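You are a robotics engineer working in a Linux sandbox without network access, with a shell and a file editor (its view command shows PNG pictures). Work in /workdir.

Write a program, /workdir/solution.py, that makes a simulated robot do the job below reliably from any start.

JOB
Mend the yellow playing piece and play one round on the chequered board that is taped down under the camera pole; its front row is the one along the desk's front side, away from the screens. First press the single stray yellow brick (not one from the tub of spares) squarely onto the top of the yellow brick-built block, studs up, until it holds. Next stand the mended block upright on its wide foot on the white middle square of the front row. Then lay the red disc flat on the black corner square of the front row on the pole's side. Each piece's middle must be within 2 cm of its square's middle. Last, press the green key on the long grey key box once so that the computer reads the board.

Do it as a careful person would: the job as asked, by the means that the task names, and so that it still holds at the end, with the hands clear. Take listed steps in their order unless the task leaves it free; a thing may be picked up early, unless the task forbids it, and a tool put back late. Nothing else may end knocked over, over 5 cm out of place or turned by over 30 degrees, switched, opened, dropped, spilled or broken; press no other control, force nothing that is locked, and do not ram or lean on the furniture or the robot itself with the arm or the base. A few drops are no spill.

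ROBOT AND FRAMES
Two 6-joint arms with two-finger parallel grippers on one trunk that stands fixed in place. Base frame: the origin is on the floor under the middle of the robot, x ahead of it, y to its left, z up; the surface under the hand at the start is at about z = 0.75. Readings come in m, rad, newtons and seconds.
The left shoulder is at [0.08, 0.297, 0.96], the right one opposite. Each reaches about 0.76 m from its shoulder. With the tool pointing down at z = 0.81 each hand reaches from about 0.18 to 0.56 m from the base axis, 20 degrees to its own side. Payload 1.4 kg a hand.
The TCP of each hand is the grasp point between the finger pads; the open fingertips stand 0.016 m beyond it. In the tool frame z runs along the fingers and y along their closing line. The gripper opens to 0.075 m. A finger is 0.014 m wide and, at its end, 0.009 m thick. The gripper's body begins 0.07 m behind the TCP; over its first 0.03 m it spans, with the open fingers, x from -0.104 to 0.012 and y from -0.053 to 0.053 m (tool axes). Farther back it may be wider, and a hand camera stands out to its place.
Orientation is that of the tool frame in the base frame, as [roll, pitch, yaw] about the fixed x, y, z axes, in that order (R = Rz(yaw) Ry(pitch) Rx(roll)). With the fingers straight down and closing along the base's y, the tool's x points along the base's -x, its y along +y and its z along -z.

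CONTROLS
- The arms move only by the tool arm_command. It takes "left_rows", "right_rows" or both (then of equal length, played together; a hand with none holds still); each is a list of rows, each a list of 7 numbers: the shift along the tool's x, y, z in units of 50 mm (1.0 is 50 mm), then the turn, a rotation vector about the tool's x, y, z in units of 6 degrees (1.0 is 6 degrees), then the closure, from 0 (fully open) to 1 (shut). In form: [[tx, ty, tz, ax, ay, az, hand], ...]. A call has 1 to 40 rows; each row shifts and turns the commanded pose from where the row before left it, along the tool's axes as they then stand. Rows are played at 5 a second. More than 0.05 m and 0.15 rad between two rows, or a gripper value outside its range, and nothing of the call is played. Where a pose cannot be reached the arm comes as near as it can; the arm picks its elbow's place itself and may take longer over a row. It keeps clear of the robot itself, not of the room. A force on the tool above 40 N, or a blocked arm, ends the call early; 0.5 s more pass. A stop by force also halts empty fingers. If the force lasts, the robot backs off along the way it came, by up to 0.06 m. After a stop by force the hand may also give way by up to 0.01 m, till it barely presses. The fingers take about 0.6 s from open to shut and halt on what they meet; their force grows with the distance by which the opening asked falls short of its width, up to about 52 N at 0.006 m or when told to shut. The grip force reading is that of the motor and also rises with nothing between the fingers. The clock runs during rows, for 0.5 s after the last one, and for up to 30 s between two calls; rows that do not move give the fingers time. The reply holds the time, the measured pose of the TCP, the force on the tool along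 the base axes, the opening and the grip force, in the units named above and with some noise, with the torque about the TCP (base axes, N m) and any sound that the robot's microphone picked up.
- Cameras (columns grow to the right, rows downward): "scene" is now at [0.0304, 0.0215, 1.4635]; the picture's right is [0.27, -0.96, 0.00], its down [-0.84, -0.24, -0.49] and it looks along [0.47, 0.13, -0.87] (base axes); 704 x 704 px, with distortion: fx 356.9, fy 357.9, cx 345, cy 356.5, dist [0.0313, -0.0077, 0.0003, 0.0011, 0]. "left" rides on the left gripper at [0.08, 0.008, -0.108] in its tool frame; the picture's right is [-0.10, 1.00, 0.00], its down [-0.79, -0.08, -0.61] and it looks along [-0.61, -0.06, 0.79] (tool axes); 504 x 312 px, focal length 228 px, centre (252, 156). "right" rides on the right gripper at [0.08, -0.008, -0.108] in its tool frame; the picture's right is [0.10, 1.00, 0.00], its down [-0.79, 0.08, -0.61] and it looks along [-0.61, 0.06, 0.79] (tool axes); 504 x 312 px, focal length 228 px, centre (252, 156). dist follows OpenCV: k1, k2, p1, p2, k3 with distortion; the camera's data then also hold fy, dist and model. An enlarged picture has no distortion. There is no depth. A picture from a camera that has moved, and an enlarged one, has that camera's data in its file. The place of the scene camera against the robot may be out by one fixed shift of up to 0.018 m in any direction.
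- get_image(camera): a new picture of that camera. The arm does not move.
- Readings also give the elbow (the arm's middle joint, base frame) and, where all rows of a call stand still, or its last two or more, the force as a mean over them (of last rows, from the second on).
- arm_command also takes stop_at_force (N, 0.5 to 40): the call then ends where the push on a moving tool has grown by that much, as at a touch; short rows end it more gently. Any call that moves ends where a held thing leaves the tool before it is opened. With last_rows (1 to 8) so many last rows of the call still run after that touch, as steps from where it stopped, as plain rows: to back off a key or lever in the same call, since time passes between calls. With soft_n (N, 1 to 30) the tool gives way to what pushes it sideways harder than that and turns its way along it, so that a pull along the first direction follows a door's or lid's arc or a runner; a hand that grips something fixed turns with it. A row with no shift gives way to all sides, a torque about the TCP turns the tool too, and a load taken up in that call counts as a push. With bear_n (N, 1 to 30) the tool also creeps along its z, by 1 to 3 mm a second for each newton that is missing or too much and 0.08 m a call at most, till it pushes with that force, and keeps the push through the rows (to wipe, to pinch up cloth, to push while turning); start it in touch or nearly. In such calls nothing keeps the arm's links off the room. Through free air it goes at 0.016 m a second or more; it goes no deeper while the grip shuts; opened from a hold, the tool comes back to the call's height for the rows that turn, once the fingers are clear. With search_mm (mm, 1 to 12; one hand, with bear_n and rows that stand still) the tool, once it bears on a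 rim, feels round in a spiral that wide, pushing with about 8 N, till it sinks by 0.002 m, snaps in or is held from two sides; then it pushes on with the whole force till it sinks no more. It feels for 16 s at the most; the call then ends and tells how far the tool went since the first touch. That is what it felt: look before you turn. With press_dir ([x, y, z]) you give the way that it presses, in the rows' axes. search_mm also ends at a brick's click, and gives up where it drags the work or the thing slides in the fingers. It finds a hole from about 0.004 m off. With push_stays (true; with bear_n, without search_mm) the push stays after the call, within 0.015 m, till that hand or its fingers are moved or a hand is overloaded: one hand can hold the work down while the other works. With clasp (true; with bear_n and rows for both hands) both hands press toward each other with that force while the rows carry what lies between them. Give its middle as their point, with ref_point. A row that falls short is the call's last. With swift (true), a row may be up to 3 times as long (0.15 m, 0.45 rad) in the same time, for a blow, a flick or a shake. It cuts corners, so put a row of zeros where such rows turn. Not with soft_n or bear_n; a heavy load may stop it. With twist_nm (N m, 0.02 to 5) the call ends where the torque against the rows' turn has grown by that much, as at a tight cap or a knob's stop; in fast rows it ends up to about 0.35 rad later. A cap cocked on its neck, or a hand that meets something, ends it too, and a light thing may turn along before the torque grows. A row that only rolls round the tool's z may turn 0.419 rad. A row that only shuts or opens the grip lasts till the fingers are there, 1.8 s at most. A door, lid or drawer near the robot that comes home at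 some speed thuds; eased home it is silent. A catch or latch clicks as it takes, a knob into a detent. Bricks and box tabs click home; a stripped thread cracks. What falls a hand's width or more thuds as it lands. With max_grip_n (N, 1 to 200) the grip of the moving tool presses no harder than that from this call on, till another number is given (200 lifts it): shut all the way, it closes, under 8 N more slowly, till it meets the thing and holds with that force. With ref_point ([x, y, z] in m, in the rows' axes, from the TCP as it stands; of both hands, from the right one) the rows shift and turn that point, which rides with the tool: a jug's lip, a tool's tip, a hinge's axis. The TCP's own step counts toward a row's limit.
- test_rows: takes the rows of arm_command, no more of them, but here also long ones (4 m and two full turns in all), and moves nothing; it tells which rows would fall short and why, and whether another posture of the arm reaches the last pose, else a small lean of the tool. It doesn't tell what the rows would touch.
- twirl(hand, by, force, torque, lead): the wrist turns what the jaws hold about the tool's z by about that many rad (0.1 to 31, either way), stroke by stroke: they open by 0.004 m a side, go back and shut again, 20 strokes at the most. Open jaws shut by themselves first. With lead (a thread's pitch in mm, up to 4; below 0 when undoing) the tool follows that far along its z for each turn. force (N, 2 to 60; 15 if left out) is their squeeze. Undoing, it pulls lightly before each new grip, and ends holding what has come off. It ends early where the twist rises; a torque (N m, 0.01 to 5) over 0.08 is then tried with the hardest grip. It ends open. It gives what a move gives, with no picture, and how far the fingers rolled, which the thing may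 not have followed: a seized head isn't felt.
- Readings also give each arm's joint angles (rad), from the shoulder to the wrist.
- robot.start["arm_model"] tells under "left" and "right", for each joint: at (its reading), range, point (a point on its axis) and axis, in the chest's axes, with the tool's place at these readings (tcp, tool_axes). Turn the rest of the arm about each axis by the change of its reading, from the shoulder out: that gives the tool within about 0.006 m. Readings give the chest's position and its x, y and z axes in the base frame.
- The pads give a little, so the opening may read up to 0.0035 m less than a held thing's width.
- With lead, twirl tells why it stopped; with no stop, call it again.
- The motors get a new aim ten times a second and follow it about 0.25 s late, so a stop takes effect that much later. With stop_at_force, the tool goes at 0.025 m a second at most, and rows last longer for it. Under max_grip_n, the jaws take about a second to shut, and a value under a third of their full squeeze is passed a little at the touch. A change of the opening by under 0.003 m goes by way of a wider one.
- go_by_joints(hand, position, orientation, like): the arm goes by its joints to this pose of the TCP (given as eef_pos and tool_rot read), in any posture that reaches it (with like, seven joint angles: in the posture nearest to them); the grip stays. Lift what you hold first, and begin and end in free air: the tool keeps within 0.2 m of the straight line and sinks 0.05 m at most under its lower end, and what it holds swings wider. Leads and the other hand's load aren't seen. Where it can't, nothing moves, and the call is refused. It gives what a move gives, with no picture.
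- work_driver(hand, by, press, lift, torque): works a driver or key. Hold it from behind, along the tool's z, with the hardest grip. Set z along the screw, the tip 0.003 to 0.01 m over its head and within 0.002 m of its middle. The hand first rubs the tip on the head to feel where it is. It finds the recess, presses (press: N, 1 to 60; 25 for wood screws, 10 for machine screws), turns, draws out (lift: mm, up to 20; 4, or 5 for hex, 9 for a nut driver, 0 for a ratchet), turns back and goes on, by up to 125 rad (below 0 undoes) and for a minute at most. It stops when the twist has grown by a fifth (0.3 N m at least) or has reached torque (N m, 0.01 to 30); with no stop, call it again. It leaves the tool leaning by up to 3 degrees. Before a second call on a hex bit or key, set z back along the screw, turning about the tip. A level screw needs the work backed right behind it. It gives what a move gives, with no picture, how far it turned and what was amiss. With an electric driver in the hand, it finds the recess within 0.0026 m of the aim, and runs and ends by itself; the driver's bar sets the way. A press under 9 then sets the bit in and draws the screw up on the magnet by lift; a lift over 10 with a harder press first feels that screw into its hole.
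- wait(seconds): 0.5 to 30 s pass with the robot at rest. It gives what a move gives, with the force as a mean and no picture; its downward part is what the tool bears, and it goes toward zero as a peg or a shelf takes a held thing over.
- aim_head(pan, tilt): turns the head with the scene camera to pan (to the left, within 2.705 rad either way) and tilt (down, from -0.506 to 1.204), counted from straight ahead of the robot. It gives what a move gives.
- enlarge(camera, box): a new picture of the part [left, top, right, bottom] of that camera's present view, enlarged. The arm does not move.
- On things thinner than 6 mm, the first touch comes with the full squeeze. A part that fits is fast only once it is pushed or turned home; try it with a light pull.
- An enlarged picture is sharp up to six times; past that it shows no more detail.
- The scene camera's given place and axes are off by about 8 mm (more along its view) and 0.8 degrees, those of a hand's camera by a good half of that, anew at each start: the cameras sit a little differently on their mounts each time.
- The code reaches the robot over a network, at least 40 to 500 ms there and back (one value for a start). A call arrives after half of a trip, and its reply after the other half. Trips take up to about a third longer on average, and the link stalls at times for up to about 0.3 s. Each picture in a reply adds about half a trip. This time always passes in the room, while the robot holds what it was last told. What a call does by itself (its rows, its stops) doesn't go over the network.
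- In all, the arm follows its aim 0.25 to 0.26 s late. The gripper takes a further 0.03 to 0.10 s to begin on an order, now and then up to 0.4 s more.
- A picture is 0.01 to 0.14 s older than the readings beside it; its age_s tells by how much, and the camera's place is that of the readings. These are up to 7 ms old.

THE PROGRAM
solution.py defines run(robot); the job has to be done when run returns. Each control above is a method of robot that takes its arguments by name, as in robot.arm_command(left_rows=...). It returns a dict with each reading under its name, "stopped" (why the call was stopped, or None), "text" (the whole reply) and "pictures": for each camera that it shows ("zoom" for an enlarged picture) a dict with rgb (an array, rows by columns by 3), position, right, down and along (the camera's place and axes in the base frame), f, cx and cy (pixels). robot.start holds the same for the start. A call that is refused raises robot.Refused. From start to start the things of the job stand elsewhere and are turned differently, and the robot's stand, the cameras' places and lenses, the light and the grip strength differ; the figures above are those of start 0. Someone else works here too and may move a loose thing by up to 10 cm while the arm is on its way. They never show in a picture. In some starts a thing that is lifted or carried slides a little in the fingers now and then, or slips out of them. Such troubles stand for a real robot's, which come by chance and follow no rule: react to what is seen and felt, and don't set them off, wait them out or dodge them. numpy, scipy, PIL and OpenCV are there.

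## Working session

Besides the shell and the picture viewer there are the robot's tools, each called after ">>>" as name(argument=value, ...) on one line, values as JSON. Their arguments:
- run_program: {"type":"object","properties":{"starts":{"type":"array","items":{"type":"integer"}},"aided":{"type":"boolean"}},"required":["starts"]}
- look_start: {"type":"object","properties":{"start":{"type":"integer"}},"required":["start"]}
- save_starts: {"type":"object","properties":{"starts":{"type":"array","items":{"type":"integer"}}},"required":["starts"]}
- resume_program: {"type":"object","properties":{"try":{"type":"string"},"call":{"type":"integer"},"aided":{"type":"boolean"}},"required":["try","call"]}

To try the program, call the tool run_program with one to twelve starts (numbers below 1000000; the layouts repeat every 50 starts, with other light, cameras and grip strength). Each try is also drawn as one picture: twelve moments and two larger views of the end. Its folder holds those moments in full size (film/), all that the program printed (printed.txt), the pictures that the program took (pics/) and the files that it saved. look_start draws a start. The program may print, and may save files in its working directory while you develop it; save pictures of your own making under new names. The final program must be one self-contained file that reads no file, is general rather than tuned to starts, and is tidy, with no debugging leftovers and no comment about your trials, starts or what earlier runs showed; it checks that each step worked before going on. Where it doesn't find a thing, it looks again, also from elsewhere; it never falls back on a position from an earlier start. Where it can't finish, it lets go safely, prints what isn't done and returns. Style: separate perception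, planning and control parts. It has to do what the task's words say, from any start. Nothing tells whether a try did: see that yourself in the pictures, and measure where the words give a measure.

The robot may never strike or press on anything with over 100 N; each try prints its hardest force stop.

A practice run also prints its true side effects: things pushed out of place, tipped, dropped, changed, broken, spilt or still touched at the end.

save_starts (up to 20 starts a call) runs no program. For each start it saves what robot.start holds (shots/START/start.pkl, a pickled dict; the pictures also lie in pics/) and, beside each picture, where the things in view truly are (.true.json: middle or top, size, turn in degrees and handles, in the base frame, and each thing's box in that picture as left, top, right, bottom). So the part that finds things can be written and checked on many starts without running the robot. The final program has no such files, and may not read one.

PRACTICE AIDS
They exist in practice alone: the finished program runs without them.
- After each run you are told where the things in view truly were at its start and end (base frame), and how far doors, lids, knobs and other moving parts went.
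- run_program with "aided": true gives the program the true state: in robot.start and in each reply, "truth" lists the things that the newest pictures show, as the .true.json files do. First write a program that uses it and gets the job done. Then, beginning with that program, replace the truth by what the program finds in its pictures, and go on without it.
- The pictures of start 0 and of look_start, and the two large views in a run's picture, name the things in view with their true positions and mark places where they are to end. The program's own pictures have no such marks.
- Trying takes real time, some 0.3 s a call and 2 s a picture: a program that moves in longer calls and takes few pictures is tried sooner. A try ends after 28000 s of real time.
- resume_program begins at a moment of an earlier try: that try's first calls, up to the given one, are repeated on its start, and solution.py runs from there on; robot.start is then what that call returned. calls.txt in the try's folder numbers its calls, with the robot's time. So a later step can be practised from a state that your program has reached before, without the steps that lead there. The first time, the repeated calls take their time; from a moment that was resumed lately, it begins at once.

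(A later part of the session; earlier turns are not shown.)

```bash
cd /workdir; cat src/a_geom.py src/b_shapes.py
```

```text
"""Mend the yellow block, set it and the red disc on the taped board, press the green key.

The file has four parts: geometry, perception, planning and control. Poses are 4 x 4
matrices in the base frame, lengths are in metres and angles in radians.
"""
import copy
import functools
import itertools
from collections import defaultdict, namedtuple

import cv2
import numpy as np
from scipy.ndimage import gaussian_filter1d
from scipy.optimize import minimize
from scipy.spatial.transform import Rotation

# ======================================================================================
# Geometry
# ======================================================================================

MM = 0.001
DEG = np.pi / 180
X, Y, Z = np.eye(3)
CORNERS = np.array(list(itertools.product((-1, 1), repeat=3)))


def rotation(vector):
    """The matrix of a rotation vector."""
    return cv2.Rodrigues(np.asarray(vector, float))[0]


def rotvec(matrix):
    """The rotation vector of a matrix."""
    return Rotation.from_matrix(matrix).as_rotvec()


def frame(axes=np.eye(3), origin=(0, 0, 0)):
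    pose = np.eye(4)
    pose[:3, :3], pose[:3, 3] = axes, origin
    return pose


def turn(vector):
    return frame(rotation(vector))


def shift(vector):
    return frame(origin=vector)


def inverse(pose):
    return np.linalg.inv(pose)


def apply(pose, points):
    """Points of a pose's frame in its parent frame; with a stack of poses, once for each."""
    origin = pose[:3, 3] if pose.ndim == 2 else pose[..., None, :3, 3]
    return np.asarray(points) @ np.swapaxes(pose[..., :3, :3], -1, -2) + origin


def turned_about(pose, vector, point):
    """The pose after a rotation about a point, both given in the pose's parent frame."""
    return shift(point) @ turn(vector) @ shift(-np.asarray(point)) @ pose


def difference(goal, pose):
    """Shift and rotation vector, along the base axes, that take a pose to a goal."""
    return np.r_[goal[:3, 3] - pose[:3, 3], rotvec(goal[:3, :3] @ pose[:3, :3].T)]


def displaced(pose, step):
    """The pose after a step as `difference` gives it."""
    return frame(rotation(step[3:]) @ pose[:3, :3], pose[:3, 3] + step[:3])


def dot(a, b):
    return (a * b).sum(-1)


def unit(vector):
    return vector / (np.linalg.norm(vector, axis=-1, keepdims=True) + 1e-12)


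def heading(vector):
    return np.arctan2(vector[1], vector[0])


def level_distance(a, b):
    return float(np.hypot(a[0] - b[0], a[1] - b[1]))


def circle(count):
    angles = np.linspace(0, 2 * np.pi, count, endpoint=False)
    return np.c_[np.cos(angles), np.sin(angles), np.zeros(count)]


def steps_within(limit, step):
    """Evenly spaced values from -limit to limit, zero among them."""
    count = int(round(limit / step))
    return np.linspace(-limit, limit, 2 * count + 1) if count else [0]


# ======================================================================================
# Perception: what the things look like
# ======================================================================================

DESK_LEVEL = 0.75
BOARD_LEVEL = DESK_LEVEL + 3 * MM
KEY_BOX_LEVEL = DESK_LEVEL + 30 * MM

STUD_PITCH, BRICK_WALL = 8 * MM, 1.2 * MM
BRICK_SIZE = np.array([31.8, 15.8, 9.6]) * MM
DISC_RADIUS, DISC_HEIGHT = 24.5 * MM, 6 * MM
SQUARE = np.array([59, 58]) * MM               # in depth, along a row
PAPER = 1.5 * SQUARE + 11 * MM                 # half the board with its white margin
KEY_PITCH, KEY_RECESS, KEY_CAP, KEY_HEIGHT = 34 * MM, 25.5 * MM, 20.6 * MM, 5 * MM


def line_edge(a, b, spacing, facing):
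    """An edge is a stack of points, their tangents and the way they face (zero for any way)."""
    points = np.linspace(a, b, int(np.linalg.norm(b - a) / spacing) + 2)[1:-1]
    return np.stack(np.broadcast_arrays(points, unit(b - a), facing))


def ring_edge(middle, radius, count, facing):
    ring = circle(count)
    return np.stack(np.broadcast_arrays(middle + radius * ring, np.cross(ring, Z), facing))


def box_edges(middle, size, spacing=0.9 * MM, facing=0 * Z):
    corners = np.unique(middle + CORNERS * size / 2, axis=0)
    return [line_edge(a, b, spacing, facing) for a, b in itertools.combinations(corners, 2)
            if np.count_nonzero(a != b) == 1]


class Shape:
    """A rigid thing as its edges and the boxes (middle, size) that can hide them."""

    def __init__(self, edges, boxes=(), middle=(0, 0, 0)):
        self.points, self.tangents, self.facing = np.concatenate(edges, 1)
        self.boxes, self.middle = boxes, np.array(middle, float)

    def visible_edges(self, pose, eye):
        """Points and tangents, in the shape's frame, of the edges that an eye can see."""
        sight = unit(apply(inverse(pose), eye) - self.points) + 1e-9
        seen = (dot(self.facing, sight) > 0.12) | ~self.facing.any(1)
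        for middle, size in self.boxes:
            near = (middle - size / 2 + 1e-5 - self.points) / sight
            far = (middle + size / 2 - 1e-5 - self.points) / sight
            enters, leaves = np.minimum(near, far).max(1), np.maximum(near, far).min(1)
            seen &= ~((enters < leaves) & (leaves > 0))
        return self.points[seen], self.tangents[seen]


class Piece(Shape):
    """A loose thing. Its origin lies in the middle of its underside.

    `solids` are the corners of its convex parts and `attitudes` the turns in which it can lie,
    upright first. `widths` pairs each axis along which it can be pinched with its width there.
    """

    def __init__(self, name, colour, height, edges, boxes, solids, widths, downs, symmetry):
        super().__init__(edges, boxes, Z * height / 2)
        self.name, self.colour, self.height = name, colour, height
        self.solids, self.corners = solids, np.concatenate(solids)
        self.span = np.linalg.norm(np.ptp(self.corners, axis=0))
        self.widths, self.symmetry = widths, symmetry
        self.attitudes = [np.eye(4)] + [turn(unit(np.cross(Z, down) + 1e-9 * X) * np.arccos(-unit(down)[2]))
                                        for down in downs]

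    def placed(self, pose):
        return [apply(pose, solid) for solid in self.solids]

    def resting(self, attitude, spot):
        """The pose in which the piece lies on a spot, turned as the attitude is."""
        middle, lowest = apply(attitude, self.middle), apply(attitude, self.corners)[:, 2].min()
        return shift(spot - [middle[0], middle[1], lowest]) @ attitude

    def settled(self, pose, spot):
        """The resting pose on a spot that is nearest to a measured pose."""
        mirrored = [attitude[2, :3] * [side, side, 1] for attitude in self.attitudes for side in (1, -1)]
        up = pose[:3, :3] @ max(mirrored, key=lambda axis: axis @ pose[2, :3])
        return self.resting(turn(np.cross(up, Z)) @ frame(pose[:3, :3]), spot)

    def resting_poses(self, spot):
        """Every way in which the piece can lie on a spot."""
        poses = []
        for attitude in self.attitudes:
            period = self.symmetry if abs(attitude[2, 2]) > 0.99 else 2 * np.pi
            poses += [self.resting(turn(Z * yaw) @ attitude, spot) for yaw in np.arange(0, period, 10 * DEG)]
        return poses


def is_upright(pose):
    return pose[2, 2] > np.cos(20 * DEG)


def brick_piece(name, storeys):
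    """The single brick (no storeys), or a foot of two bricks with so many storeys on it."""
    height = (storeys + 1) * BRICK_SIZE[2]
    columns = STUD_PITCH * np.array([-1.5, -0.5, 0.5, 1.5])
    studs = [(x, y, height) for x in columns for y in columns[1:3]]
    seats = [(0, 0, level * BRICK_SIZE[2]) for level in range(bool(storeys), storeys + 1)]
    if storeys:
        seats += [(0, -STUD_PITCH, 0), (0, STUD_PITCH, 0)]
        studs += [(x, y, BRICK_SIZE[2]) for x in columns for y in columns[::3]]
    boxes = [(seat + Z * BRICK_SIZE[2] / 2, BRICK_SIZE) for seat in seats]
    solids = [middle + CORNERS * size / 2 for middle, size in boxes]
    edges = [edge for box in boxes for edge in box_edges(*box)]
    for stud in np.array(studs):
        solids.append(np.r_[circle(8), circle(8) + Z * 0.75] * 2.4 * MM + stud)
        edges += [ring_edge(stud + Z * 1.8 * MM, 2.35 * MM, 16, Z), ring_edge(stud + Z * 1.8 * MM, 0.85 * MM, 8, Z),
                  ring_edge(stud, 2.4 * MM, 16, circle(16))]
    for seat in np.array([seat for seat in seats if seat[2] == 0]):
        edges += box_edges(seat, (BRICK_SIZE - 2 * BRICK_WALL) * (X + Y), facing=-Z)
        edges += [ring_edge(seat + X * x * STUD_PITCH, radius * MM, 20, -Z) for x in (-1, 0, 1) for radius in (2.4, 3.2)]
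    flank = Y * storeys * BRICK_SIZE[2] + Z * STUD_PITCH if storeys else Y
    return Piece(name, "yellow", height, edges, boxes, solids, widths=[(X, BRICK_SIZE[0]), (Y, BRICK_SIZE[1])],
                 downs=[flank, X, Z], symmetry=np.pi)


def disc_piece():
    rim = circle(32) * DISC_RADIUS
    edges = [ring_edge(Z * (DISC_HEIGHT - 0.3 * MM), DISC_RADIUS - 0.2 * MM, 120, Z),
             *(ring_edge(Z * z, DISC_RADIUS - 0.2 * MM, 90, circle(90)) for z in (0.3 * MM, DISC_HEIGHT - 0.3 * MM))]
    return Piece("disc", "red", DISC_HEIGHT, edges, [], [np.r_[rim, rim + Z * DISC_HEIGHT]],
                 widths=[(axis, 2 * DISC_RADIUS) for axis in circle(24)[:12]], downs=[], symmetry=1 * DEG)


def board_shape():
    """The board; its origin lies in the middle square and x runs from the front row to the back."""
    edges = box_edges(np.zeros(3), np.r_[2 * PAPER, 0], 3 * MM)
    for row, column in ((0, 0), (-1, -1), (-1, 1), (1, -1), (1, 1)):
        edges += box_edges(np.r_[SQUARE * [row, column], 0], np.r_[SQUARE, 0], 2 * MM)
    return Shape(edges)


def key_shape():
    """Three keys in a row along x; the origin lies on the box's top, under the first."""
    edges, boxes = [], []
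    for place in np.arange(3)[:, None] * X * KEY_PITCH:
        edges += box_edges(place, (X + Y) * KEY_RECESS)
        edges += box_edges(place + Z * (KEY_HEIGHT - 0.7 * MM), (X + Y) * KEY_CAP)
        boxes.append((place + Z * 2 * MM, (X + Y) * KEY_CAP + Z * 4 * MM))
    return Shape(edges, boxes)


BRICK, BLOCK, MENDED = brick_piece("brick", 0), brick_piece("block", 2), brick_piece("mended block", 3)
DISC, BOARD, KEYS = disc_piece(), board_shape(), key_shape()

FINGER_EDGES = np.array([                      # tool x, distance behind the pad, tool z
    [[6.1, 0.2, -2.4], [6.2, 3.3, -52.4]],
    [[5.2, 0.0, 14.5], [-3.8, 0.0, 14.6]],
    [[-8.5, -0.3, 11.1], [-37.7, 1.2, -21.6]],
    [[7.7, 2.2, 9.6], [7.9, 5.6, -10.3]],
    [[8.1, 6.3, -15.3], [8.1, 16.7, -40.0]]]) * MM
FINGER_EDGE_POINTS = (20, 4, 14, 10, 14)


def gripper_solids(tool, opening):
    """The corners of the two fingers and of the body behind them, for masking what they hide."""
    finger = np.r_[FINGER_EDGES.reshape(-1, 3), [[-45 * MM, 18 * MM, -52 * MM]]] + Y * opening / 2
    body = (CORNERS * [55, 53, 20] + [-47, 0, -75]) * MM
    return [apply(tool, solid) for solid in (finger, finger * [1, -1, 1], body)]
```

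```bash
cd /workdir; cat src/c_fit.py
```

```text
# ======================================================================================
# Perception: fitting shapes to pictures
# ======================================================================================

PIECE_MERIT, HELD_MERIT, BOARD_MERIT, KEY_MERIT = 0.45, 0.5, 0.5, 0.62      # a true fit scores more than this


class View:
    """A picture with the pose of its camera and the solids that are known to block its sight."""

    def __init__(self, picture, pose, hidden=()):
        self.rgb, self.pose = picture["rgb"], pose
        self.origin = self.pose[:3, 3]
        self.focal = np.array([picture["f"], picture.get("fy") or picture["f"]])
        self.centre = np.array([picture["cx"], picture["cy"]]) - 0.5
        self.size = np.array(self.rgb.shape[1::-1])
        if picture.get("dist") is not None:
            matrix = np.array([[self.focal[0], 0, self.centre[0]], [0, self.focal[1], self.centre[1]], [0, 0, 1]])
            self.rgb = cv2.undistort(self.rgb, matrix, np.array(picture["dist"], float))
        self.open = np.ones(self.rgb.shape[:2], np.float32)
        self.hide(hidden)

    def hide(self, solids):
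        self.open = self.open * (1 - cv2.dilate(self.outline(solids), np.ones((7, 7), np.uint8)))

    @staticmethod
    def stated_pose(picture):
        axes = np.array([picture["right"], picture["down"], picture["along"]]).T
        return frame(Rotation.from_matrix(axes).as_matrix(), picture["position"])

    def around(self, point, radius):
        """The part of the view within a radius of a point."""
        part, middle, half = copy.copy(self), self.project(point), radius * self.scale_at(point)
        low = np.clip(middle - half, 0, self.size - 32).astype(int)
        high = np.clip(middle + half, low + 32, self.size).astype(int)
        part.rgb, part.open = (image[low[1]:high[1], low[0]:high[0]] for image in (self.rgb, self.open))
        part.centre, part.size = self.centre - low, high - low
        return part

    def local(self, points):
        return (np.asarray(points) - self.origin) @ self.pose[:3, :3]

    def project(self, points):
        local = self.local(points)
        return local[..., :2] / np.maximum(local[..., 2:], 1e-3) * self.focal + self.centre

    def rays(self, pixels):
        flat = (np.asarray(pixels, float) - self.centre) / self.focal
        return unit(np.concatenate([flat, np.ones_like(flat[..., :1])], -1) @ self.pose[:3, :3].T)

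    def on_rays(self, pixels, point, weights):
        """The spots on the pixels' rays that are nearest to a point, the axes counting as the weights say."""
        rays = self.rays(pixels)
        distances = dot(rays * weights, (point - self.origin) * weights) / (dot(rays * weights, rays * weights) + 1e-9)
        return self.origin + rays * np.maximum(distances, MM)[:, None]

    def values_at(self, image, points):
        return sample(image, self.project(points))

    def scale_at(self, point):
        """Pixels to the metre at a point."""
        return self.focal[0] / self.local(point)[2]

    def slid(self, shape, pose, pixels):
        """A shape's pose after it has slid over the picture by so many pixels."""
        return shift(self.pose[:3, :2] @ pixels / self.scale_at(apply(pose, shape.middle))) @ pose

    def outline(self, solids, scale=1.0):
        """The mask of convex solids, each given by its corners."""
        mask = np.zeros((int(self.size[1] * scale), int(self.size[0] * scale)), np.uint8)
        for corners in solids:
            pixels = np.clip((self.project(corners) + 0.5) * scale - 0.5, -2e4, 2e4)
            cv2.fillConvexPoly(mask, cv2.convexHull(np.round(pixels * 16).astype(np.int32)), 1, shift=4)
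        return mask

    def edge_normals(self, points, tangents):
        """The pixels of points on edges, and the edges' normals in the picture."""
        pixels = self.project(points)
        along = self.project(points + tangents * 1e-4) - pixels
        return pixels, unit(np.stack([along[..., 1], -along[..., 0]], -1))


def sample(image, pixels):
    """Values of an image between its pixels; zero outside."""
    flat = np.ascontiguousarray(pixels, np.float32).reshape(-1, pixels.shape[-2], 2)
    values = cv2.remap(image, flat, None, cv2.INTER_LINEAR, borderValue=0)
    return values.reshape(pixels.shape[:-1] + image.shape[2:])


class EdgeFitter:
    """Finds the pose at which a shape's edges lie on the edges of one view, tilting it only if allowed."""

    BINS = 8

    def __init__(self, view, may_tilt=True):
        self.view, self.may_tilt = view, may_tilt
        rgb = view.rgb.astype(np.float32)
        light = rgb[..., :2].mean(2)
        norm = 32 * (cv2.GaussianBlur(light, (0, 0), 5) + 15)
        self.tensor = np.zeros(light.shape + (2,), np.float32)
        for channel in (light, light - rgb[..., 2]):
            smooth = cv2.GaussianBlur(channel, (0, 0), 0.8)
            gx, gy = cv2.Scharr(smooth, cv2.CV_32F, 1, 0) / norm, cv2.Scharr(smooth, cv2.CV_32F, 0, 1) / norm
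            self.tensor += np.dstack([gx * gx - gy * gy, 2 * gx * gy])

    @staticmethod
    def _across(tensor, normals):
        nx, ny = normals[..., 0], normals[..., 1]
        return np.sqrt(np.clip(tensor[..., 0] * (nx * nx - ny * ny) + tensor[..., 1] * 2 * nx * ny, 0, None))

    def _profiles(self, pixels, normals, offsets):
        """Edge strength along each point's normal."""
        spots = pixels[:, None] + normals[:, None] * offsets[:, None]
        return self._across(sample(self.tensor, spots), normals[:, None])

    def _edges(self, shape, pose):
        points, tangents = shape.visible_edges(pose, self.view.origin)
        clear = self.view.values_at(self.view.open, apply(pose, points)) > 0.9
        return points[clear], tangents[clear]

    def _in_picture(self, pose, points, tangents):
        return self.view.edge_normals(apply(pose, points), tangents @ pose[:3, :3].T)

    def score(self, shape, pose):
        """From 0 to 1: how well the picture shows the edges of the shape at this pose."""
        points, tangents = self._edges(shape, pose)
        if len(points) < 40:
            return 0.0
        strength = self._profiles(*self._in_picture(pose, points, tangents), np.array([-0.7, 0, 0.7])).max(1)
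        return float((strength / (strength + 0.03)).mean())

    def refine(self, shape, pose, widths=(3, 2, 1.5, 1.5, 1.2, 1.2)):
        """Draws the shape's edges onto the nearest edges of the picture."""
        may_turn = [self.may_tilt, self.may_tilt, shape is not DISC]
        damping = np.diag(np.r_[[1e4] * 3, np.where(may_turn, 30, 1e12)])
        for width in widths:
            points, tangents = self._edges(shape, pose)
            if len(points) < 40:
                break
            pixels, normals = self._in_picture(pose, points, tangents)
            offsets = np.arange(-2.5 * width - 2, 2.5 * width + 2.01, 0.25)
            strength = gaussian_filter1d(self._profiles(pixels, normals, offsets), 3.5, axis=1)
            peaks = (strength >= np.roll(strength, 1, 1)) & (strength > np.roll(strength, -1, 1))
            peaks[:, [0, -1]] = False
            merit = peaks * strength / (strength + 0.04) * np.exp(-0.5 * (offsets / (1.5 * width)) ** 2)
            targets = pixels + normals * offsets[merit.argmax(1), None]
            for _ in range(4):
                placed = apply(pose, points)
                local = self.view.local(placed)
                miss = ((self.view.project(placed) - targets) * normals).sum(1)
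                slope = np.c_[normals, -(normals * local[:, :2]).sum(1) / local[:, 2]] / local[:, 2:]
                slope = slope @ self.view.pose[:3, :3].T * self.view.focal[0]
                jacobian = np.c_[slope, np.cross(placed - pose[:3, 3], slope)]
                weighted = jacobian.T * merit.max(1) / (1 + (miss / (0.6 * width)) ** 2)
                pose = displaced(pose, -np.linalg.solve(weighted @ jacobian + damping, weighted @ miss))
        return pose

    def _response_maps(self):
        """Half-size maps of edge strength, one for each edge direction."""
        maps = []
        for normal in circle(2 * self.BINS)[:self.BINS].astype(np.float32):
            strength = self._across(self.tensor, normal)
            strength = cv2.GaussianBlur(cv2.dilate(strength / (strength + 0.05), np.ones((3, 3))), (0, 0), 1.2)
            strength = strength[::2, ::2]
            maps.append((strength - 0.7 * cv2.GaussianBlur(strength, (0, 0), 3.5)) * self.view.open[::2, ::2])
        return np.array(maps)

    def search(self, shape, guesses, radius, tries=4):
        """Slides each guess over the picture by up to `radius`; returns the best score and pose."""
        scale = self.view.scale_at(apply(guesses[0], shape.middle))
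        reach = int(np.clip(radius * scale / 2, 2, 24))
        maps = np.pad(self._response_maps, [(0, 0), (2 * reach,) * 2, (2 * reach,) * 2])
        windows = np.lib.stride_tricks.sliding_window_view(maps, (2 * reach + 1,) * 2, (1, 2))
        found, seen_at = [], None
        for pose in guesses:
            if seen_at is None or np.trace(seen_at[:3, :3].T @ pose[:3, :3]) < 1 + 2 * np.cos(12 * DEG):
                seen_at = pose
                points, tangents = (a[::2] for a in shape.visible_edges(pose, self.view.origin))
            pixels, normals = self._in_picture(pose, points, tangents)
            bins = np.round(heading(normals.T) / np.pi * self.BINS).astype(int) % self.BINS
            cells = np.clip(np.round(pixels / 2).astype(int) + reach, 0, np.array(windows.shape[2:0:-1]) - 1)
            response = windows[bins, cells[:, 1], cells[:, 0]].mean(0)
            row, column = np.unravel_index(response.argmax(), response.shape)
            found.append((response.max(), pose, 2 * (np.array([column, row]) - reach)))
        results = []
        for _, pose, slide in sorted(found, key=lambda item: -item[0])[:tries]:
            pose = self.refine(shape, self.view.slid(shape, pose, slide))
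            results.append((self.score(shape, pose), pose))
        return max(results, key=lambda item: item[0])


def poses_around(shape, pose, eye, tilt, yaw, depth):
    """Guesses around a pose, within so much tilt, yaw and distance from the eye."""
    middle = apply(pose, shape.middle)
    sight = unit(middle - eye)
    across = unit(np.cross(Z, sight))
    return [shift(sight * d) @ turned_about(pose, a * across + b * np.cross(across, Z) + c * Z, middle)
            for c in steps_within(yaw, 3 * DEG) for a in steps_within(tilt, 3 * DEG)
            for b in steps_within(tilt, 4 * DEG) for d in steps_within(depth, 4 * MM)]


def colour_mask(rgb, colour):
    red, green, blue = np.moveaxis(cv2.GaussianBlur(rgb.astype(np.float32), (0, 0), 0.7), 2, 0)
    if colour == "yellow":
        least = np.interp(green, [0, 200, 240], [5, 95, 55])       # overexposed yellow is pale
        mask = (green - blue > least) & (green > 0.55 * red) & (green < 1.1 * red)
    elif colour == "red":
        mask = (red - np.maximum(green, blue) > 0.22 * red + 6) & (abs(green - blue) < 0.45 * (red - green))
    else:
        mask = (green - red > 0.3 * green + 5) & (green - blue > 0.2 * green + 3)
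    return mask.astype(np.uint8)


def colour_spots(view, colour, point, weights=Z):
    """The places of the patches of a colour that are about as large as a piece, by default on a point's level."""
    mask = cv2.morphologyEx(colour_mask(view.rgb, colour) * (view.open > 0), cv2.MORPH_CLOSE, np.ones((3, 3)))
    _, _, stats, centres = cv2.connectedComponentsWithStats(mask)
    spots = view.on_rays(centres[1:], point, weights)
    sizes = [np.sqrt(area) / view.scale_at(spot) for area, spot in zip(stats[1:, cv2.CC_STAT_AREA], spots)]
    return [spot for spot, size in zip(spots, sizes) if 8 * MM < size < 70 * MM]


class OutlineFitter:
    """Compares a piece's outline with the patches of its colour in one view."""

    RESOLUTION = 1.2 / MM

    def __init__(self, view, colour, spot):
        self.view, self.scale = view, self.RESOLUTION / view.scale_at(spot)
        size = tuple((view.size * self.scale).astype(int))
        evidence = (colour_mask(view.rgb, colour) - np.float32(0.5)) * view.open
        self.evidence = cv2.resize(evidence, size, interpolation=cv2.INTER_AREA)
        self.open = cv2.resize(view.open, size, interpolation=cv2.INTER_AREA)

    def _template(self, piece, pose):
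        """Weights that ask for the colour inside the outline, and for none in a rim around it."""
        inside = self.view.outline(piece.placed(pose), self.scale)
        rim = (cv2.dilate(inside, np.ones((7, 7), np.uint8)) - inside) * self.open
        inside = inside * self.open
        return inside / max(inside.sum(), 50) - rim / max(rim.sum(), 50)

    def score(self, piece, pose):
        """Up to 1: how well the picture shows the piece's outline at this pose."""
        return float((self._template(piece, pose) * self.evidence).sum())

    def slide(self, piece, pose, radius):
        """Slides a pose over the picture by up to `radius`; returns the best score and pose."""
        reach, template = int(radius * self.RESOLUTION), self._template(piece, pose)
        x, y, width, height = cv2.boundingRect((template != 0).astype(np.uint8))
        if not width:
            return 0.0, pose
        window = np.pad(self.evidence, reach)[y:y + height + 2 * reach, x:x + width + 2 * reach]
        response = cv2.matchTemplate(window, template[y:y + height, x:x + width], cv2.TM_CCORR)
        _, score, _, place = cv2.minMaxLoc(response)
        return score, self.view.slid(piece, pose, (np.array(place) - reach) / self.scale)


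def fit_piece(view, piece, guesses, radius, tilt=0.0, depth=0.0):
    """Finds a piece by its outline among the guesses and then by its edges.

    Returns the pose, or None, and the evidence for it, which grows with the length of edge that fits.
    """
    middle = apply(guesses[0], piece.middle)
    view = view.around(middle, piece.span / 2 + radius + 6 * MM)
    outlines = OutlineFitter(view, piece.colour, middle)
    rough = sorted((outlines.slide(piece, guess, radius) for guess in guesses), key=lambda fit: -fit[0])
    distinct = []
    for score, pose in rough:
        alike = any(np.linalg.norm(difference(pose, other)[3:]) < 25 * DEG for other in distinct)
        if score > max(0.4, rough[0][0] - 0.12) and len(distinct) < 4 and not alike:
            distinct.append(pose)
    edges, fits = EdgeFitter(view, may_tilt=tilt > 0), [(None, 0.0)]
    for pose in distinct:
        yaw = min(6 * DEG, piece.symmetry)
        score, pose = edges.search(piece, poses_around(piece, pose, view.origin, tilt, yaw, depth), 4 * MM, 3)
        outline, length = outlines.score(piece, pose), len(piece.visible_edges(pose, view.origin)[0])
        if score * outline > PIECE_MERIT:
            fits.append((pose, (score - 0.4) * length * outline ** 4))
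    return max(fits, key=lambda fit: fit[1])


def board_pattern():
    """Points spread over the board and a little beyond it, and whether each is white."""
    along = np.array([-108, -93, -78, -58, -39, -19, 0, 19, 39, 58, 78, 93, 108]) * MM
    points = np.array(list(itertools.product(along, along, [0])))
    square = np.round(points[:, :2] / SQUARE)
    black = (abs(square).max(1) <= 1) & (square.sum(1) % 2 == 0)
    return points, ((abs(points[:, :2]) < PAPER).all(1) & ~black).astype(np.float32)


PATTERN_POINTS, PATTERN_WHITE = board_pattern()


def pattern_scores(view, poses):
    """For each pose of the board, the correlation of its pattern with what the picture shows."""
    image = np.dstack([cv2.GaussianBlur(view.rgb.min(2).astype(np.float32), (0, 0), 1) / 255, view.open])
    scores = []
    for part in np.array_split(poses, len(poses) // 4000 + 1):
        grey, weight = np.moveaxis(view.values_at(image, apply(part, PATTERN_POINTS)), -1, 0)
        total = weight.sum(1, keepdims=True) + 1e-6
        grey, white = (values - dot(values, weight)[:, None] / total for values in (grey, PATTERN_WHITE))
        spread = np.sqrt((dot(grey ** 2, weight) + 0.003 * total[:, 0]) * dot(white ** 2, weight)) + 1e-6
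        scores.append(dot(grey * white, weight) / spread * np.minimum(total[:, 0] / 50, 1))
    return np.concatenate(scores)


def fit_board(view, guess, spreads):
    """The board's pose, or None. It is sought among poses scattered around a guess, by one spread after another."""
    edges, random = EdgeFitter(view), np.random.default_rng(0)
    pivot = guess[:3, 3] + 0.2 * unit(view.origin - guess[:3, 3])
    for spread in spreads:
        pose, scatter = guess, random.normal(size=(6000, 6)) * [1, 1, 0.5, 3, 3, 3] * spread
        scatter[0] = 0
        for share in (1, 0.5, 0.3, 0.15):
            turns = Rotation.from_rotvec(scatter[:, 3:] * share).as_matrix()
            poses = np.repeat(pose[None], len(scatter), 0)
            poses[:, :3, :3] = turns @ pose[:3, :3]
            poses[:, :3, 3] = pivot + turns @ (pose[:3, 3] - pivot) + scatter[:, :3] * share
            pose = poses[pattern_scores(view, poses).argmax()]
        pose = edges.refine(BOARD, pose, widths=(8, 6, 4, 3, 2, 1.5, 1.2))
        if min(edges.score(BOARD, pose), pattern_scores(view, pose[None])[0]) > BOARD_MERIT:
            return pose
    return None


def calibrate_mount(picture, tool, opening):
    """The hand camera's pose in the tool frame, corrected so that the fingers' edges fit."""
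    view = View(picture, inverse(tool) @ View.stated_pose(picture))
    points = np.concatenate([np.linspace(a, b, n) for (a, b), n in zip(FINGER_EDGES, FINGER_EDGE_POINTS)])
    tangents = np.repeat(unit(FINGER_EDGES[:, 1] - FINGER_EDGES[:, 0]), FINGER_EDGE_POINTS, 0)
    points, tangents = (np.r_[a, a * [1, -1, 1]] for a in (points + Y * opening / 2, tangents))
    nx, ny = view.edge_normals(points, tangents)[1].T
    grey = cv2.GaussianBlur(np.log(view.rgb.astype(np.float32).mean(2) + 10), (0, 0), 0.9)
    gradient = np.dstack([cv2.Sobel(grey, cv2.CV_32F, 1, 0), cv2.Sobel(grey, cv2.CV_32F, 0, 1)]) / 8

    def merit(offsets):
        gx, gy = np.moveaxis(sample(gradient, view.project(points - offsets[:, None])), -1, 0)
        strength = np.clip(abs(gx * nx + gy * ny) - abs(gx * ny - gy * nx), 0, None)
        return (strength / (strength + 0.04)).mean(1)

    sideways, forward = np.arange(-12, 12.1, 0.6), np.arange(-22, 22.1, 1.5)
    grid = np.array(list(itertools.product(sideways, sideways, forward))) @ view.pose[:3, :3].T
    best = grid[np.concatenate([merit(part * MM) for part in np.array_split(grid, 16)]).argmax()]
    simplex = best + np.r_[np.zeros((1, 3)), np.eye(3) / 2]
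    result = minimize(lambda offset: -merit(offset[None] * MM)[0], best, method="Nelder-Mead",
                      options=dict(initial_simplex=simplex, xatol=0.02, fatol=1e-4))
    return shift(result.x * MM) @ view.pose
```

```bash
cd /workdir; cat src/d_find.py src/e_chain.py
```

```text
# ======================================================================================
# Perception: finding the things
# ======================================================================================

SEARCH_RADIUS = 0.9                            # around the robot's base
BLIND_STRIP = 0.205                            # nearer than this, the robot's foot hides things from the head
LOOSE_GAP = 1.25 * MM                          # under a brick that lies on the studs without being pressed home


def is_taped(view, board):
    """Whether strips of tape stick out beside the paper's corners."""
    ends = np.array([[[*(corner[:2] * (PAPER + offset * MM)), 0] for offset in (np.r_[4, -7], np.r_[-7, 4])]
                     for corner in CORNERS[::2]])
    grey = cv2.GaussianBlur(view.rgb.mean(2).astype(np.float32), (0, 0), 1)
    white = np.median(view.values_at(grey, apply(board, PATTERN_POINTS[PATTERN_WHITE > 0])))
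    return (view.values_at(grey, apply(board, ends)).min(1) > 0.45 * white).sum() >= 2


def find_taped_board(camera):
    """The taped board's pose, but for quarter turns, or None."""
    grid = np.arange(-SEARCH_RADIUS, SEARCH_RADIUS, 14 * MM)
    spots = np.array([(x, y, BOARD_LEVEL) for x in grid for y in grid if x > 0.1 and np.hypot(x, y) < SEARCH_RADIUS])
    poses = np.concatenate([[turn(Z * yaw)] * len(spots) for yaw in np.arange(6) * 15 * DEG])
    poses[:, :3, 3] = np.tile(spots, (6, 1))
    scores = pattern_scores(camera.look(), poses)
    while scores.max() > 0.4:
        guess = poses[scores.argmax()]
        scores[np.linalg.norm(poses[:, :3, 3] - guess[:3, 3], axis=1) < 0.12] = 0
        view = camera.look(guess[:3, 3], 0.32)
        board = fit_board(view, guess, (15 * MM, 20 * MM))
        if board is not None and is_taped(view, board):
            return board
    return None


def find_green_key(camera):
    """The pose of the row of keys that begins with a green one, or None."""
    fits = [(KEY_MERIT, None)]
    for spot in colour_spots(camera.look(), "green", Z * (KEY_BOX_LEVEL + KEY_HEIGHT)):
        if np.hypot(*spot[:2]) < SEARCH_RADIUS:
            view = camera.look(spot, 0.2)
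            guesses = [shift(spot - Z * KEY_HEIGHT) @ turn(Z * yaw) for yaw in np.arange(0, 360, 3) * DEG]
            fits.append(EdgeFitter(view).search(KEYS, guesses, 6 * MM))
    return max(fits, key=lambda fit: fit[0])[1]


def facing_front(board, keys):
    """The board turned so that its rows run along the desk, like the keys, and row -1 is in front."""
    back = np.cross(Z, keys[:3, 0])
    back *= np.sign(back @ board[:3, 3])
    return max((board @ turn(Z * quarter * np.pi / 2) for quarter in range(4)), key=lambda pose: pose[:3, 0] @ back)


def find_pole(view, board):
    """The foot of the dark upright pole beside the board, in the board's frame, or None."""
    feet = np.r_[np.arange(-0.2, -0.11, 2 * MM), np.arange(0.11, 0.2, 2 * MM)][:, None] * Y
    axes = apply(board, feet)[:, None] + np.linspace(0.04, 0.36, 60)[:, None] * Z
    across = unit(np.cross(axes - view.origin, Z))
    light = np.log(view.rgb.mean(2).astype(np.float32) + 10)
    left, core_left, core, core_right, right = (view.values_at(light, axes + across * offset * MM)
                                                for offset in (-17, -6, 0, 6, 17))
    ridge = np.clip(np.minimum(left, right) - np.median([core_left, core, core_right], 0), -0.3, 0.5).mean(1)
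    return feet[ridge.argmax()] if ridge.max() > 0.2 else None


def is_on_board(spot, board):
    return (abs(apply(inverse(board), spot)[:2]) < PAPER + 20 * MM).all()


def put_on_desk(view, piece, pose, board):
    """The pose turned about the camera and moved along the line of sight until the piece rests on desk or board."""
    resting = piece.settled(pose, np.zeros(3))
    middle = apply(turned_about(pose, difference(resting, pose)[3:], view.origin), piece.middle)
    level = BOARD_LEVEL if is_on_board(middle, board) else DESK_LEVEL
    height, sight = apply(resting, piece.middle)[2], middle - view.origin
    return piece.resting(resting, middle + sight * (level + height - middle[2]) / sight[2] - Z * height)


def lies_alone(view, spot, board):
    """Whether a spot is on the board or has bare desk around it, not the wall of a tub or a panel."""
    if is_on_board(spot, board):
        return True
    grey = view.rgb.min(2).astype(np.float32)
    black, white = np.percentile(view.values_at(grey, apply(board, PATTERN_POINTS)), [30, 85])
    around = view.values_at(grey, spot + circle(36) * np.arange(8, 76, 2)[:, None, None] * MM)
    return (around.max(0) < black + 0.15 * (white - black)).mean() > 1 / 3


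def in_plain_sight(view, spot, board):
    return spot[0] > BLIND_STRIP and np.hypot(*spot[:2]) < SEARCH_RADIUS and lies_alone(view, spot, board)


def in_blind_strip(view, spot, board):
    return spot[0] < BLIND_STRIP + 40 * MM and level_distance(spot, view.origin) < 0.3


def find_pieces(camera, board, wanted):
    """Every way, as evidence, piece and pose, in which a loose piece fits a spot in view that is wanted."""
    whole, fits = camera.look(), []
    for colour, pieces in (("yellow", (BRICK, BLOCK, MENDED)), ("red", (DISC,))):
        for spot in colour_spots(whole, colour, Z * (DESK_LEVEL + 10 * MM)):
            if wanted(whole, spot, board):
                view = camera.look(spot, 0.12)
                for piece in pieces:
                    guesses = piece.resting_poses(spot - Z * 10 * MM)
                    pose, evidence = fit_piece(view, piece, guesses, 30 * MM, camera.tilt_error)
                    if pose is not None and abs(apply(pose, piece.corners)[:, 2].min() - DESK_LEVEL) < 35 * MM:
                        fits.append((evidence, piece, put_on_desk(view, piece, pose, board)))
    return fits


def explain_fits(fits, priors):
    """The poses of the set of pieces that explains the fits best, or None if one of that set is missing.

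    `priors` gives for each possible set the evidence that it has to begin with.
    """
    explanations = []
    for pieces, total in priors.items():
        found = {}
        for evidence, piece, pose in sorted(fits, key=lambda fit: -fit[0]):
            alike = [apply(found[other], other.middle) for other in found if other.colour == piece.colour]
            is_apart = all(level_distance(apply(pose, piece.middle), middle) > 17 * MM for middle in alike)
            if piece in pieces and piece not in found and is_apart:
                found[piece], total = pose, total + evidence
        explanations.append((total, found if len(found) == len(pieces) else None))
    return max(explanations, key=lambda explanation: explanation[0])[1]


def spots_near(view, colour, point):
    """The patches of a colour near a point whose height is known better than its place, the nearest first."""
    weights = np.array([1, 1, 4])
    remoteness = lambda spot: np.linalg.norm((spot - point) * weights)
    return sorted((spot for spot in colour_spots(view, colour, point, weights) if remoteness(spot) < 80 * MM),
                  key=remoteness)


def sight_piece(camera, piece, expected, hidden=()):
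    """A piece's pose as a hand camera sees it within some centimetres of a rough pose, or None."""
    middle = apply(expected, piece.middle)
    for spot in spots_near(camera.look(hidden=hidden), piece.colour, middle):
        view = camera.look(spot, 0.1, hidden)
        guesses = [shift(spot - middle + unit(spot - view.origin) * depth) @ turned_about(expected, Z * yaw, middle)
                   for yaw in steps_within(min(20 * DEG, piece.symmetry), 10 * DEG)
                   for depth in steps_within(32 * MM, 8 * MM)]
        pose, _ = fit_piece(view, piece, guesses, 20 * MM, tilt=4 * DEG, depth=5 * MM)
        if pose is not None:
            return pose
    return None


def shows_tilt(piece, pose, eye):
    """A disc that is seen square on looks the same when it is tilted a little."""
    return piece is not DISC or unit(eye - pose[:3, 3]) @ pose[:3, 2] < np.cos(16 * DEG)


def track_piece(camera, piece, guesses, hidden=()):
    """A piece's pose as a hand camera sees it close to one of the guesses or else farther off, or None."""
    middles = apply(np.array(guesses), [piece.middle])[:, 0]
    view = camera.look(middles.mean(0), piece.span + 8 * MM + np.ptp(middles[:, 2]) / 2, hidden)
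    tilt = 3 * DEG if shows_tilt(piece, guesses[0], view.origin) else 0
    fits = [fit_piece(view, piece, [guess], 8 * MM, tilt, depth=4 * MM) for guess in guesses]
    pose, _ = max(fits, key=lambda fit: fit[1])
    return sight_piece(camera, piece, guesses[0], hidden) if pose is None else pose


def squared(piece, hold, axis):
    """A hold as it is when the pads lie flat on the piece."""
    line = hold[:3, :3] @ axis
    return turned_about(hold, np.cross(line, Y * np.sign(line[1])), apply(hold, piece.middle))


def gauge_hold(camera, tool, piece, grasp):
    """How a piece sits in the fingers, as its pose in the tool frame, or None if it is not seen there."""
    is_askew = lambda hold: piece is not DISC and abs(hold[1, :3] @ grasp.axis) < np.cos(7 * DEG)
    holds = [squared(piece, grasp.hold, grasp.axis)] + [grasp.hold] * int(is_askew(grasp.hold))
    near, far = ([tool @ turned_about(hold, Y * angle, Z * 10 * MM) for hold in holds for angle in angles]
                 for angles in (steps_within(6 * DEG, 3 * DEG), steps_within(48 * DEG, 6 * DEG)))
    view = camera.look(apply(tool @ grasp.hold, piece.middle), piece.span + 14 * MM)
    edges = EdgeFitter(view)
    fits = [edges.search(piece, near, 3 * MM)]
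    if fits[0][0] < 0.7:
        slid, _ = fit_piece(view, piece, far, 14 * MM, tilt=3 * DEG, depth=4 * MM)
        fits += [] if slid is None else [(edges.score(piece, slid) - 0.04, slid)]
    for score, pose in sorted(fits, key=lambda fit: -fit[0]):
        hold = inverse(tool) @ pose
        if score > HELD_MERIT and abs(apply(hold, piece.middle)[1]) < 4 * MM:
            return hold if is_askew(hold) and is_askew(grasp.hold) else squared(piece, hold, grasp.axis)
    return None


def gauge_seat(camera, brick, block, seat):
    """The block's pose and how far off its seat the brick is that rests on it, or None.

    Depth is the least sure part of a fit, so it is taken from the fact that the two touch.
    """
    view = camera.look(apply(block, MENDED.middle), MENDED.span + 8 * MM)
    score, brick = EdgeFitter(view).search(BRICK, [brick], 2 * MM)
    view.hide(BRICK.placed(brick))
    block, _ = fit_piece(view, BLOCK, [block], 8 * MM, tilt=3 * DEG, depth=4 * MM)
    if block is None or score < HELD_MERIT:
        return None
    placed, eye = inverse(block @ seat) @ brick, apply(inverse(block @ seat), view.origin)
    depth_error = eye * (placed[2, 3] - LOOSE_GAP) / eye[2]
    return block @ seat @ shift(depth_error) @ inverse(seat), difference(shift(-depth_error) @ placed, np.eye(4))


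def sight_keys(camera, expected):
    """The pose of the row of keys as a hand camera sees it near a rough pose, or None."""
    cap = apply(expected, Z * KEY_HEIGHT)
    for spot in spots_near(camera.look(), "green", cap):
        view = camera.look(spot + expected[:3, 0] * KEY_PITCH / 2, 0.12)
        guesses = poses_around(KEYS, shift(spot - cap) @ expected, view.origin, 4 * DEG, 6 * DEG, 24 * MM)
        merit, keys = EdgeFitter(view).search(KEYS, guesses, 5 * MM)
        if merit > KEY_MERIT:
            return keys
    return None


# ======================================================================================
# Planning
# ======================================================================================

MOVING_JOINTS = [0, 1, 3, 4, 5, 6]
JOINT_STIFFNESS = np.array([80, 80, 80, 10, 10, 10])      # N m / rad
FINGERS_DOWN = turn(Y * np.pi)


def tool_pose(position, yaw, lean=0.0):
    """Fingers down with the hand camera behind; a lean points the fingers forward."""
    return shift(position) @ turn(Z * yaw) @ turn(-Y * lean) @ FINGERS_DOWN


class Chain:
    """The kinematics of one arm: a turret, three parallel joints and two at the wrist."""

    def __init__(self, start, side):
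        model = start["arm_model"][side]
        chest = frame(np.array(start["chest axes"]).T, start["chest position"])
        self.rest = np.array(model["at"])[MOVING_JOINTS]
        self.low, self.high = np.array(model["range"])[MOVING_JOINTS].T
        self.points = apply(chest, np.array(model["point"])[MOVING_JOINTS])
        self.axes = unit(np.array(model["axis"])[MOVING_JOINTS] @ chest[:3, :3].T)
        self.tool = chest @ frame(np.array(model["tool_axes"]).T, model["tcp"])
        self.tool[:3, :3] = Rotation.from_matrix(self.tool[:3, :3]).as_matrix()
        self.turret, shoulder, elbow, forearm_end, hand_joint, roll_joint = self.points
        wrist = hand_joint + self.axes[4] * dot(roll_joint - hand_joint, self.axes[4])
        self.wrist_in_tool = apply(inverse(self.tool), wrist)
        outward, mirror = np.cross(self.axes[1], Z), -np.sign(self.axes[0, 2])
        self.senses = np.array([mirror, 1, 1, 1, mirror, mirror])
        flat = lambda vector: dot(vector, outward) + 1j * dot(vector, Z)
        self.shoulder = flat(shoulder - self.turret)
        self.wrist_link = flat(wrist - forearm_end) / flat(mirror * self.axes[4])
        self.hinge_length = np.linalg.norm(hand_joint - wrist)
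        self.upper_arm, self.forearm = abs(flat(elbow - shoulder)), abs(flat(forearm_end - elbow))
        self.zero = self.rest - self.senses * self._link_angles(self.tool)

    def forward(self, angles):
        """The tool's pose and the Jacobian."""
        axes, origin = np.eye(3), np.zeros(3)
        places, directions = np.zeros((2, 6, 3))
        for i, (point, axis) in enumerate(zip(self.points, self.axes)):
            places[i], directions[i] = axes @ point + origin, axes @ axis
            axes = axes @ rotation(axis * (angles[i] - self.rest[i]))
            origin = places[i] - axes @ point
        pose = frame(axes, origin) @ self.tool
        return pose, np.r_[np.cross(directions, pose[:3, 3] - places).T, directions.T]

    def _wrist(self, poses):
        """The wrist's place from the turret, the axis of the parallel joints and that of the wrist's hinge."""
        wrist = poses[..., :3, :3] @ self.wrist_in_tool + poses[..., :3, 3] - self.turret
        across = unit(np.cross(Z, wrist))
        return wrist, across, unit(np.cross(poses[..., :3, 2], across))

    def housings(self, poses):
        """The middles of the two motor housings at the wrist, for each tool pose."""
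        wrist, across, hinge = self._wrist(poses)
        offsets = hinge * self.hinge_length, np.cross(hinge, across) * abs(self.wrist_link)
        return np.stack([self.turret + wrist + offset for offset in offsets], -2)

    def _link_angles(self, poses):
        wrist, across, hinge = self._wrist(poses)
        outward, back, camera_side = np.cross(across, Z), -poses[..., :3, 2], poses[..., :3, 0]
        flat = lambda vector: dot(vector, outward) + 1j * dot(vector, Z)
        reach = flat(wrist) - self.wrist_link * flat(hinge) - self.shoulder
        cosine = (abs(reach) ** 2 - self.upper_arm ** 2 - self.forearm ** 2) / (2 * self.upper_arm * self.forearm)
        bend = np.arccos(np.clip(cosine, -1, 1))
        upper = np.angle(reach) + np.angle(self.upper_arm + self.forearm * np.exp(1j * bend))
        return np.stack([-np.arctan2(outward[..., 1], outward[..., 0]), -upper, bend,
                         upper - bend - np.angle(flat(hinge)), -np.arcsin(np.clip(dot(back, across), -1, 1)),
                         np.arctan2(dot(camera_side, np.cross(hinge, back)), -dot(camera_side, hinge))], -1)

    def solve(self, poses):
        """Joint angles for any number of tool poses; out of reach, the elbow is straight."""
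        return self.senses * self._link_angles(poses) + self.zero

    def slack(self, poses):
        """How far, in radians, the most cramped joint stays from its limit or from a straight elbow."""
        angles = self.solve(poses)
        room = np.minimum(angles - self.low, self.high - angles)
        room[..., 2] = np.minimum(room[..., 2], (angles[..., 2] - self.zero[2] - 0.2) / 2)
        return room.min(-1)
```

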